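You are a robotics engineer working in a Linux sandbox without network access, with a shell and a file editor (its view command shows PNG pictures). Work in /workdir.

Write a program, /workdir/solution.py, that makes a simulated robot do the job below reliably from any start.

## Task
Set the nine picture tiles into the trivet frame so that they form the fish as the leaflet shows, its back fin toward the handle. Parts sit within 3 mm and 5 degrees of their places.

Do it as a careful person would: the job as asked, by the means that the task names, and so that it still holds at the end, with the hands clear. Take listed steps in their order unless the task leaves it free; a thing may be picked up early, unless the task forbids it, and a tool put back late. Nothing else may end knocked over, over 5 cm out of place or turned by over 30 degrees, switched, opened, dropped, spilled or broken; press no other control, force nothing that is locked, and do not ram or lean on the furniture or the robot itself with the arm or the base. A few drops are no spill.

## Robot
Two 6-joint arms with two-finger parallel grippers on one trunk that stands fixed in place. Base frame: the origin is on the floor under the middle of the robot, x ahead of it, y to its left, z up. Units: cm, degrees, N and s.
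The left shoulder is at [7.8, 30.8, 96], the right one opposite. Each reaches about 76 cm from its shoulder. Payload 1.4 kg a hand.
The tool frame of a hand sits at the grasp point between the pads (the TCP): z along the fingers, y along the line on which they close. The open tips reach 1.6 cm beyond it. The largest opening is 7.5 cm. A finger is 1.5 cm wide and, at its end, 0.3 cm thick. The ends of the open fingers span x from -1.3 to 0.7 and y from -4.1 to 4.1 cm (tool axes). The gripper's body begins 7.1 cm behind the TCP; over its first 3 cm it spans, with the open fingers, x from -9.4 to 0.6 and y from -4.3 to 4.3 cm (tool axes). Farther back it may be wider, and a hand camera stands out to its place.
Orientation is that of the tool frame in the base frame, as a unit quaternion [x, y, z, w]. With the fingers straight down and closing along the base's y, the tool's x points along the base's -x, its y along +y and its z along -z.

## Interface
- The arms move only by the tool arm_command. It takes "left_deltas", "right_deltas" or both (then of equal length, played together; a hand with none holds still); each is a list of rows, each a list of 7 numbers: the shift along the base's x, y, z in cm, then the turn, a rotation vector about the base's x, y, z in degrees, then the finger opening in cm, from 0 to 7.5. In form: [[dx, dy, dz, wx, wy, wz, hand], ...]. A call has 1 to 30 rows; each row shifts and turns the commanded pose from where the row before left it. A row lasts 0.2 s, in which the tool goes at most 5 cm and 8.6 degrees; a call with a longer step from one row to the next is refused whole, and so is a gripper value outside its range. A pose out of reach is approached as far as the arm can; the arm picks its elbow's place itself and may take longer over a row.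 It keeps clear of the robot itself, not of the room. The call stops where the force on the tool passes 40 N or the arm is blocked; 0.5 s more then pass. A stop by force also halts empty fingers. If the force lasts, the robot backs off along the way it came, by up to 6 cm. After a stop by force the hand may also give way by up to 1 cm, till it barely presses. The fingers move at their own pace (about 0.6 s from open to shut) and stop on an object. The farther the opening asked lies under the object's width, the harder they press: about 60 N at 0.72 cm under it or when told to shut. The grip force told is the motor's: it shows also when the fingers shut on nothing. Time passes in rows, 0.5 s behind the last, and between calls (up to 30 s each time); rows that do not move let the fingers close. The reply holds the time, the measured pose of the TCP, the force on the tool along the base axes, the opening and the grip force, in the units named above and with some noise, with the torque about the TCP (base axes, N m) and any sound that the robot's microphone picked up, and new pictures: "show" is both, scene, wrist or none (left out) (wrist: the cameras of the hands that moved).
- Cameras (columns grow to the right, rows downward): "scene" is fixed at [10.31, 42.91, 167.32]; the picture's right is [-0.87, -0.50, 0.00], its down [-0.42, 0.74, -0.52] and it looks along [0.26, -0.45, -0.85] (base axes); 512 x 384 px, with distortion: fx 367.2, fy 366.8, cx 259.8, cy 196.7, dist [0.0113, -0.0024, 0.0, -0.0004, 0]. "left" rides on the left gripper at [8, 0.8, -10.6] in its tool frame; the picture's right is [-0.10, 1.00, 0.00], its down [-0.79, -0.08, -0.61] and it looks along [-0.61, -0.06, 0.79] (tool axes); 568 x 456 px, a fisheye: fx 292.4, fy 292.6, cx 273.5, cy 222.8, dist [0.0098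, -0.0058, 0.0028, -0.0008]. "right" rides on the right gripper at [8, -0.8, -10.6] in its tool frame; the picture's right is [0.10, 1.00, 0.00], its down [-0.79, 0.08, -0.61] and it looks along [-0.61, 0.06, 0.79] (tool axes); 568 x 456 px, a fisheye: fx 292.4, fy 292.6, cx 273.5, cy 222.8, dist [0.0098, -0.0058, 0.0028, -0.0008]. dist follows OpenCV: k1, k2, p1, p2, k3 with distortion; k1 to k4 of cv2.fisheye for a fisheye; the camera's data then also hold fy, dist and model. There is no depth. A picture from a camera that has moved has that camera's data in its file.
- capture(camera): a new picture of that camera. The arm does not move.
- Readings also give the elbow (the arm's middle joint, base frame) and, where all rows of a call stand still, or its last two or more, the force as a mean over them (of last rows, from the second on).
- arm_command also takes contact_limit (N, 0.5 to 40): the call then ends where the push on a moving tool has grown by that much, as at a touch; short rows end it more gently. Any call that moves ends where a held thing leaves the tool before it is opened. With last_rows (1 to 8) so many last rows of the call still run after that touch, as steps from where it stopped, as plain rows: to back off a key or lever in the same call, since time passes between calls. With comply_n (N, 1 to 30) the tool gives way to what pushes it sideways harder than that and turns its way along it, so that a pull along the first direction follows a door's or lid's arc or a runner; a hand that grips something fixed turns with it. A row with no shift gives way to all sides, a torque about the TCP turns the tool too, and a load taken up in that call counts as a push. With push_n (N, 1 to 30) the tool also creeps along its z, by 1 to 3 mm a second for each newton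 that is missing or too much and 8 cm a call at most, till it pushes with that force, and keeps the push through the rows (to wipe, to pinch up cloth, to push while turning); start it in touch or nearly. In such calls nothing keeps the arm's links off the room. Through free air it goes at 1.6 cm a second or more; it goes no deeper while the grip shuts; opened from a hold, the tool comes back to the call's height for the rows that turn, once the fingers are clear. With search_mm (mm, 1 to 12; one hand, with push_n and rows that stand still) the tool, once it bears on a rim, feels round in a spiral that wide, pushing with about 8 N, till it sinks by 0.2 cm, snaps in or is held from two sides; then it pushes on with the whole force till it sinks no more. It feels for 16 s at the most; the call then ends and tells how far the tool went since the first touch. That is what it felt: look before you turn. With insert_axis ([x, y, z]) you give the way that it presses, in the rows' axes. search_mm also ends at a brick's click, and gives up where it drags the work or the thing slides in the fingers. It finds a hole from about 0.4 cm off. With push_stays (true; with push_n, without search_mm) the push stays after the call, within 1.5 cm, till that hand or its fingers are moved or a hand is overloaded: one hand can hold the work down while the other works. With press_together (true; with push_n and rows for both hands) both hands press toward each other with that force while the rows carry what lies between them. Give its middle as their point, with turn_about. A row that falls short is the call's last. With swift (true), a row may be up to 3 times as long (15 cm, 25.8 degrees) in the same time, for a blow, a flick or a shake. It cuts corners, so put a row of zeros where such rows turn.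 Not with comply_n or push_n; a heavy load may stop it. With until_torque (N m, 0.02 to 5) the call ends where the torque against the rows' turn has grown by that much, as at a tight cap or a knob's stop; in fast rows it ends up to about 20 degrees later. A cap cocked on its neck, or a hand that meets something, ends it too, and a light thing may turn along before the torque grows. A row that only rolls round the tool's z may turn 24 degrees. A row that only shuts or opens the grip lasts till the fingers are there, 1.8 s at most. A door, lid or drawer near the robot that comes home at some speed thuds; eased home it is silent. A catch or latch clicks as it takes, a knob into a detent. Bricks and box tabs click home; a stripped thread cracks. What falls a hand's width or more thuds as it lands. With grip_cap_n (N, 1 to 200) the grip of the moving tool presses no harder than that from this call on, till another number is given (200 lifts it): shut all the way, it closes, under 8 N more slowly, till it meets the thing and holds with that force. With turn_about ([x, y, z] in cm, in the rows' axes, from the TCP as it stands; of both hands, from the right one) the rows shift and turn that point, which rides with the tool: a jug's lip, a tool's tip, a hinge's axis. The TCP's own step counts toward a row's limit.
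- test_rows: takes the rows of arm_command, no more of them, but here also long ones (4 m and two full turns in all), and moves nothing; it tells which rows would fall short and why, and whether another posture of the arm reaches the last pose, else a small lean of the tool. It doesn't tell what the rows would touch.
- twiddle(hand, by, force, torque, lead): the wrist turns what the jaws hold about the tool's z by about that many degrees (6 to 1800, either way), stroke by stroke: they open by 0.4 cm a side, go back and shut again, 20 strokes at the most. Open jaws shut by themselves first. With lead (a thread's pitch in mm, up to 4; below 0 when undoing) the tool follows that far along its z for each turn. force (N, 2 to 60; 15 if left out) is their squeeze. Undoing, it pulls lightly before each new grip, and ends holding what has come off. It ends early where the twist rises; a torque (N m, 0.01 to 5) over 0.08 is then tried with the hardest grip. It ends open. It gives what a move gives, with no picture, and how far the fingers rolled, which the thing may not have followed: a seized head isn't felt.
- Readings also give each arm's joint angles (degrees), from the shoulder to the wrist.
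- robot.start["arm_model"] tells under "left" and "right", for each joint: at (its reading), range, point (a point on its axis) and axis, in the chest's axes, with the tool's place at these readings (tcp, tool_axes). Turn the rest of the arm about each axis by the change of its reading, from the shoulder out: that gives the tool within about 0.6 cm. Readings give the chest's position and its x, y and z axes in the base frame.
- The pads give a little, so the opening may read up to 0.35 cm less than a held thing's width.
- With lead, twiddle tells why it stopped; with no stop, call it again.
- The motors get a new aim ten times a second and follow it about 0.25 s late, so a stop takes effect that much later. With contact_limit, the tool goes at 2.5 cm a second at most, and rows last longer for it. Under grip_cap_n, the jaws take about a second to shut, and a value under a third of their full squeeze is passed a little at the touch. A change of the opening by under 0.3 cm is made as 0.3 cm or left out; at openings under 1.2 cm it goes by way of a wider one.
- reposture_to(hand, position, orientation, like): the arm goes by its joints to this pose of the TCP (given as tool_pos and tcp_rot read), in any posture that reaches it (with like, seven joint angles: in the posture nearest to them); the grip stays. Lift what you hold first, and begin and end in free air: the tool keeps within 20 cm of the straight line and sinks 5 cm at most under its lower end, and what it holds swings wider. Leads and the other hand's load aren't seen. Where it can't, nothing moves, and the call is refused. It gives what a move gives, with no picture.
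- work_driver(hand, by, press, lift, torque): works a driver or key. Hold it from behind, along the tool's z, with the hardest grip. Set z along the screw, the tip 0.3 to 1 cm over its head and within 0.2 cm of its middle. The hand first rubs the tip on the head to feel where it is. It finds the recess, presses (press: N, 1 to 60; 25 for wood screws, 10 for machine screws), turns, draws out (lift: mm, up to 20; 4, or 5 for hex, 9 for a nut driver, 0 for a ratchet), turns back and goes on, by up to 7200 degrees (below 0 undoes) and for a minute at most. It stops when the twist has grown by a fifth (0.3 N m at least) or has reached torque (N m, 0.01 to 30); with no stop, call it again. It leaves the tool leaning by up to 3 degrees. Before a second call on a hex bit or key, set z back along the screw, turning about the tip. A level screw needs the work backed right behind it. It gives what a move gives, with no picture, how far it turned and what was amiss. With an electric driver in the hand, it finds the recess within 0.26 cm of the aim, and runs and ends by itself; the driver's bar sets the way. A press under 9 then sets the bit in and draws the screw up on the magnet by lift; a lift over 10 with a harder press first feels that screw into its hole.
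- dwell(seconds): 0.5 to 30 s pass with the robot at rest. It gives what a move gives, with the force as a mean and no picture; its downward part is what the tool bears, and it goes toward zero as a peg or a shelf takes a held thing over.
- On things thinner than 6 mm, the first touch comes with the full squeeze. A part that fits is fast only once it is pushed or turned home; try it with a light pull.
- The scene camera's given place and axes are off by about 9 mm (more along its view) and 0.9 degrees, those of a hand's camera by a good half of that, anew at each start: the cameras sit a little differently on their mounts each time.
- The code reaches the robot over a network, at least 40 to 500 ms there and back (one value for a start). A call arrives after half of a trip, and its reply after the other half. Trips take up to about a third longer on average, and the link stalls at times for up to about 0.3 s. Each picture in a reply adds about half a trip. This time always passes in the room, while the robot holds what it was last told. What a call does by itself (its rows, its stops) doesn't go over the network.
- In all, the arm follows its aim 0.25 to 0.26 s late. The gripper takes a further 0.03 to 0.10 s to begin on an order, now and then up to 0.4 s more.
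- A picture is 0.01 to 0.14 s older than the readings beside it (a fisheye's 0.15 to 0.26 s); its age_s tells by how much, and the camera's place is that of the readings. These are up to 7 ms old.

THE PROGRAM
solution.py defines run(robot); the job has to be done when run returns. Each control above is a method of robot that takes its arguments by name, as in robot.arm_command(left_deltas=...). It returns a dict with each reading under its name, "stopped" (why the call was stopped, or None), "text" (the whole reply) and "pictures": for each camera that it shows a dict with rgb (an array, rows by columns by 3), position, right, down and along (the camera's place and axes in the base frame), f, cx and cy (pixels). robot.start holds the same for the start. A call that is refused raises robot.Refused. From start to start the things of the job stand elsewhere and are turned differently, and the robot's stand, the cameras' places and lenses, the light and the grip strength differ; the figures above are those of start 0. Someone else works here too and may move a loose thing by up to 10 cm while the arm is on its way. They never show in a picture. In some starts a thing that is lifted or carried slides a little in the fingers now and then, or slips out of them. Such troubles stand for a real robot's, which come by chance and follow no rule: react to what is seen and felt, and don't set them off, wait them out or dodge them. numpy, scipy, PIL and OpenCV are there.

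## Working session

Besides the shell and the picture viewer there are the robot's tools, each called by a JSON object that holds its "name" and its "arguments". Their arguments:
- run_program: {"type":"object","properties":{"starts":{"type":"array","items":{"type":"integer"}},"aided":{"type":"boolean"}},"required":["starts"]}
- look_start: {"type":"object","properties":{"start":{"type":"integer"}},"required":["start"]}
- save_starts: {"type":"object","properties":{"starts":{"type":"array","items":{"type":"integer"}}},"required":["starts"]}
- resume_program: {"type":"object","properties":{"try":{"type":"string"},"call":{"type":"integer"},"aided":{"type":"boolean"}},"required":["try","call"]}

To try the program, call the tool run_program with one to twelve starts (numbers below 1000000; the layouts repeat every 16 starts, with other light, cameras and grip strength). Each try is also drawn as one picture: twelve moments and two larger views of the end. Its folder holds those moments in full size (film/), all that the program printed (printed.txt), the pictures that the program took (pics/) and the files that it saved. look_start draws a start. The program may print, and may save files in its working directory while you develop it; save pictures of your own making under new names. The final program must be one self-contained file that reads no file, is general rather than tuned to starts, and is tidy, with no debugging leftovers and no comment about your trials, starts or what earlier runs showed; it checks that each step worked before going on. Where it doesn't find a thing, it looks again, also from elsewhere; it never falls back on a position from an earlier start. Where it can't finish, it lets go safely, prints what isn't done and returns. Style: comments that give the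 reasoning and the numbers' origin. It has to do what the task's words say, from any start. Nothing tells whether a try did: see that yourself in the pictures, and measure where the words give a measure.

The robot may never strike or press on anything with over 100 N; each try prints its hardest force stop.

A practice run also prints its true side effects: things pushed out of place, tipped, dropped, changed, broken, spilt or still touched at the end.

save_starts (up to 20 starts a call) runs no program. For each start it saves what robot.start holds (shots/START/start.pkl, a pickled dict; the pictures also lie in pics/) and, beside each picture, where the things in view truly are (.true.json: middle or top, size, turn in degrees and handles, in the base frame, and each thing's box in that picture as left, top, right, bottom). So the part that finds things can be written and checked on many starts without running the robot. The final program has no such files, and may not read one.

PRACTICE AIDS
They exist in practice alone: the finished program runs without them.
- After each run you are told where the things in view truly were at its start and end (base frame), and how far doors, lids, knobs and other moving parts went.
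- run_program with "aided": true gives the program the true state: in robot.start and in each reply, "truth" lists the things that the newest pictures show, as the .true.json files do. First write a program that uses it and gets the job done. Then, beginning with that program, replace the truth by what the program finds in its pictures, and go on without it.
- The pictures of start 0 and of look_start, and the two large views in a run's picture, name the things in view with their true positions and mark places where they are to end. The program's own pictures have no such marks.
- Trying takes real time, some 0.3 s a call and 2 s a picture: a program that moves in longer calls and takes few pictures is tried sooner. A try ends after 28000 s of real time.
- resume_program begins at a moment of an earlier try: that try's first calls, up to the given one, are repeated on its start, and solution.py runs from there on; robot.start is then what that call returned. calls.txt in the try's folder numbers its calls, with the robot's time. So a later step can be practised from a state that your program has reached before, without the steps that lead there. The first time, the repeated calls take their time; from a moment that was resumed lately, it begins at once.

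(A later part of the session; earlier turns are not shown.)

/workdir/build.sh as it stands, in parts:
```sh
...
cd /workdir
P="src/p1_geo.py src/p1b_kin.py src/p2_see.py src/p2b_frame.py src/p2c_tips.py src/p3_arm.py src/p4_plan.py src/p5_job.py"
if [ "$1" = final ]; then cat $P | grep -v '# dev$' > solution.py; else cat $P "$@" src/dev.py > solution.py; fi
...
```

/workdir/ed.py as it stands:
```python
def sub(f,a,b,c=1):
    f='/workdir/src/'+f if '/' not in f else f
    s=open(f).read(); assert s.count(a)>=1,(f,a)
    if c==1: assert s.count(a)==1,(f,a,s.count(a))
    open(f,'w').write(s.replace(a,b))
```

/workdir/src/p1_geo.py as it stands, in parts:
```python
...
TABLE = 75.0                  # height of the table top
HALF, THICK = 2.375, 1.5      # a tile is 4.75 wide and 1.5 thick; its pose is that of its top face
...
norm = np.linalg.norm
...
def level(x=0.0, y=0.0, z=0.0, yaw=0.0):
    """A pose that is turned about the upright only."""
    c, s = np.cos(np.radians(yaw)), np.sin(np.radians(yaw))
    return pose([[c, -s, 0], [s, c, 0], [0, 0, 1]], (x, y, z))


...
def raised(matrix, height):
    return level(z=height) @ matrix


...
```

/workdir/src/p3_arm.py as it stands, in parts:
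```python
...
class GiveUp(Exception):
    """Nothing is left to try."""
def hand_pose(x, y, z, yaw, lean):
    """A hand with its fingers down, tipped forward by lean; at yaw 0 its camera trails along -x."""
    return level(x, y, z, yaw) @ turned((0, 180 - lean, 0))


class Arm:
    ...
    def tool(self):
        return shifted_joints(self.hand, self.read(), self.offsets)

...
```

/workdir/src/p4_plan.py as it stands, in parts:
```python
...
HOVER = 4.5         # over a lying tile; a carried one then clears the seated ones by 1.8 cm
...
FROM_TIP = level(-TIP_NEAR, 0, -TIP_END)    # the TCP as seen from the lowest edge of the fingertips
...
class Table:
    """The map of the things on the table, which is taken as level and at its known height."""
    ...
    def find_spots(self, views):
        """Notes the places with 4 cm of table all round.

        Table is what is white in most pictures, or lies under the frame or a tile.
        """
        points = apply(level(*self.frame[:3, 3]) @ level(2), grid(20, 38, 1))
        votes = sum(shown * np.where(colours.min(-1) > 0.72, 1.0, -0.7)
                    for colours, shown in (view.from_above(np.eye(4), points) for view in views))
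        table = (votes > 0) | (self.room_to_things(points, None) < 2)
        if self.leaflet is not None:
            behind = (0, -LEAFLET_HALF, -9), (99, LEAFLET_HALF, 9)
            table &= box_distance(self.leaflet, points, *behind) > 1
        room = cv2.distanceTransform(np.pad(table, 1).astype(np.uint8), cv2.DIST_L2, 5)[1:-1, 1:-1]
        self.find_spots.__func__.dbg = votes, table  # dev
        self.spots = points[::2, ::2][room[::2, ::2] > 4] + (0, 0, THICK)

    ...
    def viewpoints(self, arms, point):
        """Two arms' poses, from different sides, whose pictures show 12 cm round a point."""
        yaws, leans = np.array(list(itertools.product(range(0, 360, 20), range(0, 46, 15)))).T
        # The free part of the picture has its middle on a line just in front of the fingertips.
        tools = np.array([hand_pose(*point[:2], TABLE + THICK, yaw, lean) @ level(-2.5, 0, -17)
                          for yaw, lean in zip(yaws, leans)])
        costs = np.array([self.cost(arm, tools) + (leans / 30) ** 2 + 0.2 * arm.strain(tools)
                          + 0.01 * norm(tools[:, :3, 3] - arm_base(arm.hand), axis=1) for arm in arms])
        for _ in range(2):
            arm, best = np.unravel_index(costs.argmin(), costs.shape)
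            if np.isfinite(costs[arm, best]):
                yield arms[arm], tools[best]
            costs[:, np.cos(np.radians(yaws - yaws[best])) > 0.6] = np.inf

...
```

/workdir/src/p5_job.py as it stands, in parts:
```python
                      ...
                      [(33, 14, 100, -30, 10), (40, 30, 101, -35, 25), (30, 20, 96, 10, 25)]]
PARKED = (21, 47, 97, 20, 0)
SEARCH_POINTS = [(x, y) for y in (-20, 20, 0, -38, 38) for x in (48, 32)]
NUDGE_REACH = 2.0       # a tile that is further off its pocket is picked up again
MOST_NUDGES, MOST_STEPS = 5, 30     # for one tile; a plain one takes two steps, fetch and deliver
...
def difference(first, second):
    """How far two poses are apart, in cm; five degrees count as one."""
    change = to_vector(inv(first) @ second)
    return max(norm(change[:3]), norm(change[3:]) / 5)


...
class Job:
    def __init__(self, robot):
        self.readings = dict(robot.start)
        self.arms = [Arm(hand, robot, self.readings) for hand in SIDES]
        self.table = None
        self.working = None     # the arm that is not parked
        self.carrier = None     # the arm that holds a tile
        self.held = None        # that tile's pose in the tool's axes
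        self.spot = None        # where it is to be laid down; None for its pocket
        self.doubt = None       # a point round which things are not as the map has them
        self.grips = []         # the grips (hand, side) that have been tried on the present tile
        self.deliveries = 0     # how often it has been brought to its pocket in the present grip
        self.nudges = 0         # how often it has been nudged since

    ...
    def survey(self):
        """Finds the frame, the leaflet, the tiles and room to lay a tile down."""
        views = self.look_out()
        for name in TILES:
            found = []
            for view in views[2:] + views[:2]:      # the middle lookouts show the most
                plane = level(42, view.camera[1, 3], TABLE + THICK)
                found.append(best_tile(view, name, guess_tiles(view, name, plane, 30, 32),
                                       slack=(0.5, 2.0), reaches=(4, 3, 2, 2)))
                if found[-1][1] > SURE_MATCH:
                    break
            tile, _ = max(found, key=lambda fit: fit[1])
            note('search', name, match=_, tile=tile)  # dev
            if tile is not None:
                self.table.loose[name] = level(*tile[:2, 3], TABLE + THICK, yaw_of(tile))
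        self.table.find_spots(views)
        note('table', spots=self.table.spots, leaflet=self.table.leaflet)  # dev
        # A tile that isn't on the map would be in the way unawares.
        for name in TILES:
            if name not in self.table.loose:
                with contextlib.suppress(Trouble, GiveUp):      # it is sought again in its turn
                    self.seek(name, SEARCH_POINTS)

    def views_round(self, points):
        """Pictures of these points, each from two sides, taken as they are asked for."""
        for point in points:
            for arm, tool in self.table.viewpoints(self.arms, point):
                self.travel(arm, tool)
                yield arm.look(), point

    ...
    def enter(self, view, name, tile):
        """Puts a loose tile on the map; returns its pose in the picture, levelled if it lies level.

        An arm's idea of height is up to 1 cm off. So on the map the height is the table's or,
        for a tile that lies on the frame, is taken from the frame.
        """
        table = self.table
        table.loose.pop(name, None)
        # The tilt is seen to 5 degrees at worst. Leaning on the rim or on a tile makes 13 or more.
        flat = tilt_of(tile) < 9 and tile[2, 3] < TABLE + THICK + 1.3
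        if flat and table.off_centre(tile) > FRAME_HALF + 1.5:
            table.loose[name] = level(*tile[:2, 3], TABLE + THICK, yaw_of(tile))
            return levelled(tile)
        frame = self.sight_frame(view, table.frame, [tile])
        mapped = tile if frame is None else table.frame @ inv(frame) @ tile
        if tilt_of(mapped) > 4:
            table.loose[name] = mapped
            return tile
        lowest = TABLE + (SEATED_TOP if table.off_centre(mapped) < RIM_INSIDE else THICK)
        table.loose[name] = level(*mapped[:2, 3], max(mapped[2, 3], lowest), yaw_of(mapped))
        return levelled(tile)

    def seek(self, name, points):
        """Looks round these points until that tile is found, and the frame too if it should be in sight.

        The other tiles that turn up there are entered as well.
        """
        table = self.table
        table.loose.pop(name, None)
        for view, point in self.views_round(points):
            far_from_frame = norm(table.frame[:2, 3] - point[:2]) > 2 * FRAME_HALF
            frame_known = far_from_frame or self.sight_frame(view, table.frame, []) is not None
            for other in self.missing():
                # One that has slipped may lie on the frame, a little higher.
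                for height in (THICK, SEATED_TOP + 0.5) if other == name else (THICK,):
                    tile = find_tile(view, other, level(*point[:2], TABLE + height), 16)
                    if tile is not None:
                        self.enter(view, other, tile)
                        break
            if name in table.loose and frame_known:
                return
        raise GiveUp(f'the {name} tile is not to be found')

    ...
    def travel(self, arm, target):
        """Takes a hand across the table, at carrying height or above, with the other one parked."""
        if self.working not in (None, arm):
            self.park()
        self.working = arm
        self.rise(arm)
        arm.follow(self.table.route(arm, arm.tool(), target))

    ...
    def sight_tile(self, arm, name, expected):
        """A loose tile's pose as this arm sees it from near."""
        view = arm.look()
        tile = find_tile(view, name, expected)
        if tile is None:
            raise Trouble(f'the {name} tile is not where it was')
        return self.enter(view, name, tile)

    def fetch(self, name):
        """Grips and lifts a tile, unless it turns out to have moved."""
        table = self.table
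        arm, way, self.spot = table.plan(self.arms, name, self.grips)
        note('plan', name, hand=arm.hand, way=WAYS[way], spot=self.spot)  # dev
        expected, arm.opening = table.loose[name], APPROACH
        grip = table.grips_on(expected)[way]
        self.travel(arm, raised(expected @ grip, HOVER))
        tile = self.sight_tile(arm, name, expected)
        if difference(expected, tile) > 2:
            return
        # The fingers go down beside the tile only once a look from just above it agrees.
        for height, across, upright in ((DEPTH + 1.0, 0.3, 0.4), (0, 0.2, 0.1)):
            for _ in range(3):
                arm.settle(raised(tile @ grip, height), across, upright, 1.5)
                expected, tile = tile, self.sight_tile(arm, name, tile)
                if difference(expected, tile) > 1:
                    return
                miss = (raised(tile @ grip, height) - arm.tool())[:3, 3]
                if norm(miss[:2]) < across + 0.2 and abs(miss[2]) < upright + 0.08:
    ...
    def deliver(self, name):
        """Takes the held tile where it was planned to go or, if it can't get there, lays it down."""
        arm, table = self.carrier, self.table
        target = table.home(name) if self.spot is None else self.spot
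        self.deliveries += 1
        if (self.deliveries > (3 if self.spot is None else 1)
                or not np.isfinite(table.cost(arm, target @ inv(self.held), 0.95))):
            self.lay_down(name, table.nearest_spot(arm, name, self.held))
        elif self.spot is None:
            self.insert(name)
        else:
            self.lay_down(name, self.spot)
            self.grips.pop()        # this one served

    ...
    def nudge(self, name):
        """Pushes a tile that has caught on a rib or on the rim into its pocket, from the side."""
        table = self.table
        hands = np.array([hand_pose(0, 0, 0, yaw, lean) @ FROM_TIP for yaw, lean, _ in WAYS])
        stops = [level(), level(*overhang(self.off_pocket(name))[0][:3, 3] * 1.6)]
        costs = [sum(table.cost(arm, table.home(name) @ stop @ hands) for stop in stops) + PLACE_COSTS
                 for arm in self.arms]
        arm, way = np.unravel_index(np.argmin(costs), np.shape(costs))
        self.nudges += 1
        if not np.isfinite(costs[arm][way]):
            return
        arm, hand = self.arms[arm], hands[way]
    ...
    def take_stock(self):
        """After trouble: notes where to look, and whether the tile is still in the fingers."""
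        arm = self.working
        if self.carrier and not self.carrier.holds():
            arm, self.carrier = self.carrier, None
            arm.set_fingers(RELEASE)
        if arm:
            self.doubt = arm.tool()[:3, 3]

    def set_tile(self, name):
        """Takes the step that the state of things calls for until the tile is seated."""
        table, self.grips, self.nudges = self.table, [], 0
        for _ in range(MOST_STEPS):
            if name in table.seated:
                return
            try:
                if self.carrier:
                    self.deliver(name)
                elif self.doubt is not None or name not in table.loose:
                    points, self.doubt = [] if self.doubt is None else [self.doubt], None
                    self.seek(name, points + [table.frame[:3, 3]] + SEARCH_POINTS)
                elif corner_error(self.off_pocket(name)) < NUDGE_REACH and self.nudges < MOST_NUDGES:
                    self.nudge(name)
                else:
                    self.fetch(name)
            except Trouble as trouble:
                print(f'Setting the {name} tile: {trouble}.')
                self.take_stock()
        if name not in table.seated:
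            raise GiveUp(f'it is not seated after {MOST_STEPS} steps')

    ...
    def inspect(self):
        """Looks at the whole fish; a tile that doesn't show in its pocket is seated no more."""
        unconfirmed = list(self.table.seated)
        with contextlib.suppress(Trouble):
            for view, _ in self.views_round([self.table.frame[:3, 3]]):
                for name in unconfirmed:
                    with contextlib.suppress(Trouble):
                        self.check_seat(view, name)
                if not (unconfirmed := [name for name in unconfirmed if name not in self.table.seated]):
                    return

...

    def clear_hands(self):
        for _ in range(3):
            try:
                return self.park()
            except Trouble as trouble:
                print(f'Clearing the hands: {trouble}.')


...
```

```bash
cd /workdir && python - <<'E'
from ed import sub
sub('p5_job.py','''PARKED = (21, 47, 97, 20, 0)
SEARCH_POINTS = [(x, y) for y in (-20, 20, 0, -38, 38) for x in (48, 32)]
''','''PARKED = (21, 47, 97, 20, 0)       # beside the table, out of the other arm's way
# Searched to 16 cm all round, these points cover what the arms can reach.
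SEARCH_POINTS = [(x, y) for y in (-20, 20, 0, -38, 38) for x in (54, 34)]
''')
sub('p5_job.py','''    def seek(self, name, points):
        """Looks round these points until that tile is found, and the frame too if it should be in sight.

        The other tiles that turn up there are entered as well.
        """
        table = self.table
        table.loose.pop(name, None)
        for view, point in self.views_round(points):
''','''    def seek(self, name):
        """Looks about until a tile is found, and the frame too where it should be in sight.

        The likeliest places come first. The other tiles that turn up are entered as well.
        """
        table = self.table
        likely = [self.doubt, table.loose.pop(name, None), table.frame]
        self.doubt = None
        points = [place[:2, 3] for place in likely if place is not None] + SEARCH_POINTS
        for view, point in self.views_round(points):
''')
sub('p5_job.py','''norm(table.frame[:2, 3] - point[:2])''','''norm(table.frame[:2, 3] - point)''')
sub('p5_job.py','''level(*point[:2], TABLE + height)''','''level(*point, TABLE + height)''')
sub('p4_plan.py','''hand_pose(*point[:2], TABLE + THICK, yaw, lean)''','''hand_pose(*point, TABLE + THICK, yaw, lean)''')
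sub('p4_plan.py','''whose pictures show 12 cm round a point."""''','''whose pictures show the table round (x, y)."""''')
sub('p5_job.py','''self.views_round([self.table.frame[:3, 3]])''','''self.views_round([self.table.frame[:2, 3]])''')
sub('p5_job.py','''self.seek(name, SEARCH_POINTS)''','''self.seek(name)''')
sub('p5_job.py','''                    points, self.doubt = [] if self.doubt is None else [self.doubt], None
                    self.seek(name, points + [table.frame[:3, 3]] + SEARCH_POINTS)
''','''                    self.seek(name)
''')
sub('p5_job.py','''            self.doubt = arm.tool()[:3, 3]''','''            self.doubt = arm.tool()''')
sub('p5_job.py','''# a point round which things are not as the map has them''','''# a place round which things are not as the map has them''')
sub('p5_job.py','''        table, self.grips, self.nudges = self.table, [], 0
''','''        table = self.table
        self.doubt, self.grips, self.nudges = None, [], 0
''')
sub('p5_job.py','''        self.travel(arm, raised(expected @ grip, HOVER))
        tile = self.sight_tile(arm, name, expected)
        if difference(expected, tile) > 2:
            return
''','''        self.travel(arm, raised(expected @ grip, HOVER))
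        tile = self.sight_tile(arm, name, expected)
        if difference(expected, tile) > 2:      # more than the two arms' maps differ by
            return
''')
sub('p5_job.py','''        """Takes the held tile where it was planned to go or, if it can't get there, lays it down."""
''','''        """Takes the held tile where it was planned to go.

        If it can't get there as it is held, or after three tries at its pocket, it is laid down
        to be gripped anew.
        """
''')
sub('p5_job.py','''        hands = np.array([hand_pose(0, 0, 0, yaw, lean) @ FROM_TIP''','''        # The hand has to reach the pocket's middle, to look, and the spot beside the tile.
        hands = np.array([hand_pose(0, 0, 0, yaw, lean) @ FROM_TIP''')
sub('p5_job.py','''    def clear_hands(self):
''','''    def clear_hands(self):
        """Takes the hands away from the work."""
''')
E
cat > src/x_faults.py <<'E'

# dev: faults in the map
_cal = Job.calibrate; N = [0]
def calibrate(self, shots):
    N[0] += 1
    return _cal(self, shots) if N[0] > 1 else None
Job.calibrate = calibrate
_spots = Table.find_spots
def find_spots(self, views):
    _spots(self, views)
    for k in ('blue', 'green'): self.loose.pop(k)
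Table.find_spots = find_spots
SHIFT = {'teal': (5, -7, 0, 0), 'pink': (-6, 3, 0, 12), 'red': (0, -8, 0, 0)}
_insert = Job.insert
def insert(self, name):
    if name in SHIFT: self.table.frame = self.table.frame @ level(*SHIFT.pop(name))
    return _insert(self, name)
Job.insert = insert
_set = Job.set_tile; G = {'orange'}
_deliver = Job.deliver
def deliver(self, name):
    if name in G: G.clear(); raise GiveUp('given up for a test')
    return _deliver(self, name)
Job.deliver = deliver
E
sed -i "s/self.find_spots.__func__.dbg = votes, table  # dev/pass  # dev/" src/p4_plan.py; ./build.sh src/x_faults.py
```

```text
1674 solution.py
```

{"name": "run_program", "arguments": {"starts": [16,19], "aided": true}}

```text
start 16: the program ran to its end; ended at 942 s after 635 calls; force stops 0; side effects: none; picture: runs/024_start16/film.png
truly, at the start (base frame, cm): teal picture tile middle [56.2, -22.5, 75.7], turned -172.0 degrees; yellow picture tile middle [54.9, 6.4, 75.7], turned -72.0 degrees; blue picture tile middle [68.8, 10.1, 75.7], turned -88.0 degrees; pink picture tile middle [42.0, -28.4, 75.7], turned 59.0 degrees; orange picture tile middle [53.8, 17.8, 75.7], turned 157.0 degrees; green picture tile middle [54.8, -41.7, 75.7], turned -77.0 degrees; purple picture tile middle [32.4, -20.7, 75.7], turned 77.0 degrees; red picture tile middle [51.0, 30.2, 75.7], turned -61.0 degrees; grey picture tile middle [45.3, -37.8, 75.7], turned 55.0 degrees; mould yoke middle [41.5, 47.0, 77.3], turned 0.0 degrees; mould yoke middle [48.0, 47.0, 77.3], turned 0.0 degrees; clamp bar middle [34.0, 65.0, 75.8], turned -90.0 degrees; trivet frame middle [47.8, -8.0, 75.8], turned -90.0 degrees; plaster mould half middle [57.1, 47.0, 80.2], turned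 90.0 degrees
truly, at the end (base frame, cm): teal picture tile middle [51.3, -2.7, 76.7], turned -90.0 degrees; yellow picture tile middle [51.2, -8.0, 76.7], turned -90.0 degrees; blue picture tile middle [51.2, -13.2, 76.7], turned -90.0 degrees; pink picture tile middle [46.0, -2.8, 76.7], turned -90.0 degrees; orange picture tile middle [46.0, -8.0, 76.7], turned -90.0 degrees; green picture tile middle [46.0, -13.1, 76.7], turned -90.0 degrees; purple picture tile middle [40.8, -2.8, 76.7], turned -90.0 degrees; red picture tile middle [40.7, -7.9, 76.7], turned -90.0 degrees; grey picture tile middle [40.8, -13.2, 76.7], turned -90.0 degrees; mould yoke middle [41.5, 47.0, 77.3], turned 0.0 degrees; clamp bar middle [34.0, 65.0, 75.8], turned -90.0 degrees; mould yoke middle [48.0, 47.0, 77.3], turned 0.0 degrees; plaster mould half middle [57.1, 47.0, 80.2], turned 90.0 degrees
truly, parts that move: spares box back clip turns from 0 (shut) to 120 (open) degrees: 0 at the start, 0 to 0 on the way, 0 at the end
Setting the teal tile: the frame is not where it was.
Setting the blue tile: the left hand was stopped: something is in its way.
Setting the pink tile: the frame is not where it was.
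Leaving the orange tile: given up for a test.
Setting the red tile: the frame is not where it was.
Setting the red tile: the left hand was stopped: something is in its way.
Setting the red tile: the left hand was stopped: something is in its way.
Setting the red tile: the left hand was stopped: something is in its way.
Setting the red tile: the left hand was stopped: something is in its way.
All nine tiles are seated.

start 19: the program ran to its end; ended at 969 s after 771 calls; force stops 1, the hardest at 40 N; side effects: none; picture: runs/024_start19/film.png
truly, at the start (base frame, cm): teal picture tile middle [49.1, -27.2, 75.7], turned -137.0 degrees; yellow picture tile middle [66.0, 21.4, 75.7], turned 89.0 degrees; blue picture tile middle [41.2, 12.3, 75.7], turned -163.0 degrees; pink picture tile middle [48.7, -37.7, 75.7], turned 93.0 degrees; orange picture tile middle [44.0, 34.7, 75.7], turned -46.0 degrees; green picture tile middle [57.7, -31.4, 75.7], turned -16.0 degrees; purple picture tile middle [35.2, -22.1, 75.7], turned 138.0 degrees; red picture tile middle [35.7, 27.0, 75.7], turned -98.0 degrees; grey picture tile middle [31.5, -8.3, 75.7], turned 87.0 degrees; mould yoke middle [41.5, 52.0, 77.3], turned 0.0 degrees; mould yoke middle [48.0, 52.0, 77.3], turned 0.0 degrees; clamp bar middle [34.0, 70.0, 75.8], turned -90.0 degrees; plaster mould half middle [57.1, 52.0, 80.2], turned 90.0 degrees
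truly, at the end (base frame, cm): teal picture tile middle [51.4, 2.3, 76.7], turned -90.0 degrees; yellow picture tile middle [51.4, -2.9, 76.7], turned -90.0 degrees; blue picture tile middle [51.3, -8.1, 76.7], turned -91.0 degrees; pink picture tile middle [46.1, 2.4, 76.7], turned -90.0 degrees; orange picture tile middle [46.1, -2.9, 76.7], turned -91.0 degrees; green picture tile middle [46.1, -8.0, 76.7], turned -90.0 degrees; purple picture tile middle [40.9, 2.4, 76.7], turned -91.0 degrees; red picture tile middle [40.9, -2.8, 76.7], turned -90.0 degrees; grey picture tile middle [40.8, -8.0, 76.7], turned -91.0 degrees; mould yoke middle [41.5, 52.0, 77.3], turned 0.0 degrees; mould yoke middle [48.0, 52.0, 77.3], turned 0.0 degrees; clamp bar middle [34.0, 70.0, 75.8], turned -90.0 degrees; plaster mould half middle [57.1, 52.0, 80.2], turned 90.0 degrees
truly, parts that move: spares box back clip turns from 0 (shut) to 120 (open) degrees: 0 at the start, 0 to 0 on the way, 0 at the end
Setting the teal tile: the frame is not where it was.
Setting the teal tile: the frame is not where it was.
Setting the teal tile: the frame is not where it was.
Setting the teal tile: the right hand was stopped: something is in its way.
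Setting the teal tile: the right hand was stopped: something is in its way.
Setting the teal tile: the right hand was stopped: something is in its way.
Setting the teal tile: the right hand was stopped: something is in its way.
Setting the teal tile: the right hand was stopped: something is in its way.
Setting the teal tile: the right hand was stopped: something is in its way.
Setting the teal tile: the right hand was stopped: something is in its way.
Setting the teal tile: the frame is not where it was.
Setting the teal tile: the frame is not where it was.
Setting the teal tile: the frame is not where it was.
Setting the yellow tile: the yellow tile is not in the fingers.
Setting the pink tile: the right hand was stopped: stopped in row 1 (right hand): the held thing left the tool; the commanded pose is now the measured one.
Setting the pink tile: the frame is not where it was.
Leaving the orange tile: given up for a test.
Laying the orange tile down: the left hand was stopped: stopped in row 4 (left hand): the held thing left the tool; the commanded pose is now the measured one.
Setting the red tile: the left hand was stopped: stopped in row 2 (left hand): the held thing left the tool; the commanded pose is now the measured one.
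Setting the red tile: the frame is not where it was.
Setting the red tile: the left hand was stopped: out of reach.
Setting the red tile: the left hand was stopped: out of reach.
Setting the red tile: the left hand was stopped: something is in its way.
All nine tiles are seated.
```

```bash
cd /workdir && ls && ls runs | tail -30 && cat build.sh && wc -l src/*.py
```

```text
__pycache__
an1.py
an2.py
an3.py
an4.py
an5.py
an6.py
brief.py
build.sh
data.py
ed.py
exp1.py
exp_base.py
geo.py
kin.py
lag.py
lib.py
m2.py
m3.py
montage.py
pics
rl.py
runs
shots
show.py
solution.py
src
start0
t0.py
t1.py
t10.py
t11.py
t12.py
t13.py
t14.py
t2.py
t20.py
t21.py
t22.py
t23.py
t24.py
t25.py
t26.py
t27.py
t28.py
t29.py
t3.py
t30.py
t31.py
t32.py
t33.py
t34.py
t35.py
t4.py
t5.py
t6.py
t7.py
t8.py
t9.py
v
009_start8
009_start9
010_start1
011_start1
012_start1
013_start1
014_start1
015_start2
016_start2
017_start3
018_start4
019_start4
020_start6
021_start0
021_start13
021_start8
022_start21
022_start23
022_start25
022_start26
022_start27
022_start28
023_start18
023_start23
023_start27
023_start28
023_start30
023_start31
024_start16
024_start19
#!/bin/bash
# dev build by default; "final" strips the dev lines; extra files are appended before the logger
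cd /workdir
P="src/p1_geo.py src/p1b_kin.py src/p2_see.py src/p2b_frame.py src/p2c_tips.py src/p3_arm.py src/p4_plan.py src/p5_job.py"
if [ "$1" = final ]; then cat $P | grep -v '# dev$' > solution.py; else cat $P "$@" src/dev.py > solution.py; fi
python -m py_compile solution.py && wc -l solution.py
   22 src/dev.py
  149 src/p1_geo.py
   81 src/p1b_kin.py
  327 src/p2_see.py
  136 src/p2b_frame.py
   68 src/p2c_tips.py
  142 src/p3_arm.py
  193 src/p4_plan.py
  532 src/p5_job.py
   13 src/x_drop.py
   24 src/x_faults.py
   14 src/x_offset.py
 1701 total
```

```bash
cd /workdir && cat src/p3_arm.py
```

```text
# ------------------------------------------------------------------------------- the arms
class Trouble(Exception):
    """A step did not work as planned; another look may help."""


class GiveUp(Exception):
    """Nothing is left to try."""


def hand_pose(x, y, z, yaw, lean):
    """A hand with its fingers down, tipped forward by lean; at yaw 0 its camera trails along -x."""
    return level(x, y, z, yaw) @ turned((0, 180 - lean, 0))


class Arm:
    """One arm. All poses are true ones: the readings with the joint offsets added."""

    ROW_SHIFT, ROW_TURN = 3.5, 8.0      # a little under what a row may do
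    SLOW_SHIFT = 0.6    # 3 cm a second, wherever something may be touched
    MOST_LAG = 1.6      # in free air the tool rests within a cm of its aim; each cm more is about 6 N

    def __init__(self, hand, robot, readings):
        self.hand, self.robot, self.readings = hand, robot, readings
        self.offsets = np.zeros(6)
        self.opening = WIDE_OPEN
        self.aim = self.read()[:3, 3]       # the sum of all orders, which the tool trails
        picture = readings['pictures'][hand]
        axes = Rotation.from_matrix(np.column_stack([picture[k] for k in ('right', 'down', 'along')]))
        self.mount = inv(self.read()) @ pose(axes.as_matrix(), picture['position'])

    def read(self):
        return pose(Rotation.from_quat(self.readings[self.hand + '_tcp_rot']).as_matrix(),
                    self.readings[self.hand + '_tool_pos'])

    def tool(self):
        return shifted_joints(self.hand, self.read(), self.offsets)

    def gap(self):
        return self.readings[self.hand + '_opening']

    def holds(self):
        """Whether the fingers stand on a tile's width. The pads give by up to 0.35 cm."""
        return self.opening == SQUEEZE and abs(self.gap() + 0.1 - 2 * HALF) < 0.4

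    def strain(self, tools):
        """For poses: 0 well inside the arm's range, 1 at the end of what it can use, more beyond.

        It starts 15 degrees from a joint's limit or 4 cm from full stretch, and is 1 at 2 degrees
        or 0.4 cm, which leaves room for the last corrections.
        """
        joints, spare = joints_of(self.hand, tools)
        joints = joints - self.offsets
        degrees_left = np.minimum(joints - JOINT_LOW, JOINT_HIGH - joints).min(-1)
        return np.maximum(np.maximum((15 - degrees_left) / 13, (4 - spare) / 3.6), 0)

    def line(self, start, end, row_shift=ROW_SHIFT):
        """Poses a row apart from start to end, turning the way round that the wrist can."""
        first, last = joints_of(self.hand, np.array([start, end]))[0]
        by_joints = (last - first)[[0, 5]].sum()
        turn = by_joints + (yaw_of(end @ inv(start)) - by_joints + 180) % 360 - 180
        tip = to_vector(level(yaw=-turn) @ end @ inv(start))[3:]
        shift = (end - start)[:3, 3]
        count = int(max(norm(shift) / row_shift, (abs(turn) + norm(tip)) / self.ROW_TURN)) + 1
        return np.array([moved(start, t * shift, level(yaw=t * turn) @ turned(t * tip))
                         for t in np.arange(1, count + 1) / count])

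    def rows(self, path):
        """The rows that lead from where the hand is along these poses."""
        read = [self.read()] + [shifted_joints(self.hand, tool, -self.offsets) for tool in path]
        return [[*map(float, (b - a)[:3, 3]), *map(float, to_vector(b @ inv(a))[3:]), self.opening]
                for a, b in zip(read, read[1:])]

    def send(self, rows):
        """Plays rows; returns why the call was stopped, if it was."""
        for first in range(0, len(rows), 30):
            part = rows[first:first + 30]
            try:
                self.readings.update(self.robot.arm_command(**{self.hand + '_deltas': part}))
            except self.robot.Refused as refusal:
                return str(refusal)
            self.aim = self.aim + np.sum(part, 0)[:3]
            short = 'as far as' in self.readings['text']    # only the text tells of a shortfall
            if stopped := 'out of reach' if short else self.readings['stopped']:
                self.aim = self.read()[:3, 3]
                return stopped
        return None

    def lag(self):
        return self.aim - self.read()[:3, 3]

    def relax(self):
        """Takes the aim back to where the tool is, so that it no longer presses on anything."""
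        count = int(norm(self.lag()) / self.ROW_SHIFT) + 1
        self.send([[*map(float, -self.lag() / count), 0.0, 0.0, 0.0, self.opening]] * count)

    def follow(self, path):
        stopped = self.send(self.rows(path))
        if not stopped and norm(self.lag()) > self.MOST_LAG:
            stopped = 'something is in its way'
            self.relax()
        if stopped:
            raise Trouble(f'the {self.hand} hand was stopped: {stopped}')

    def move(self, target):
        self.follow(self.line(self.tool(), target))

    def ease(self, target):
        self.follow(self.line(self.tool(), target, self.SLOW_SHIFT))

    def settle(self, target, across, height, turn=1.0, tries=10):
        """Creeps to a pose until it is within these tolerances; returns whether it is.

        The joints' friction swallows a few millimetres of each order and then gives all at once,
        so each step takes only a part of what is missing.
        """
        for _ in range(tries):
            tool = self.tool()
            shift, twist = (target - tool)[:3, 3], to_vector(target @ inv(tool))[3:]
            if norm(shift[:2]) < across and abs(shift[2]) < height and norm(twist) < turn:
                return True
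            share = max(0.7, 1 - 0.3 / norm(shift))
            self.ease(moved(tool, share * shift, turned(share * twist)))
        return False

    def set_fingers(self, opening):
        self.opening = opening
        self.send([[0.0] * 6 + [opening]] * 2)

    def picture(self):
        """A picture at rest: the arm still swings when a move returns, and pictures are 0.2 s old."""
        for _ in range(4):
            before = self.read()
            self.readings.update(self.robot.dwell(seconds=0.5))
            if norm((self.read() - before)[:3, 3]) < 0.15:
                break
        self.readings.update(self.robot.capture(camera=self.hand))
        return self.readings['pictures'][self.hand]

    def look(self):
        return View(self.picture(), self.tool(), self.mount, self.gap())
```

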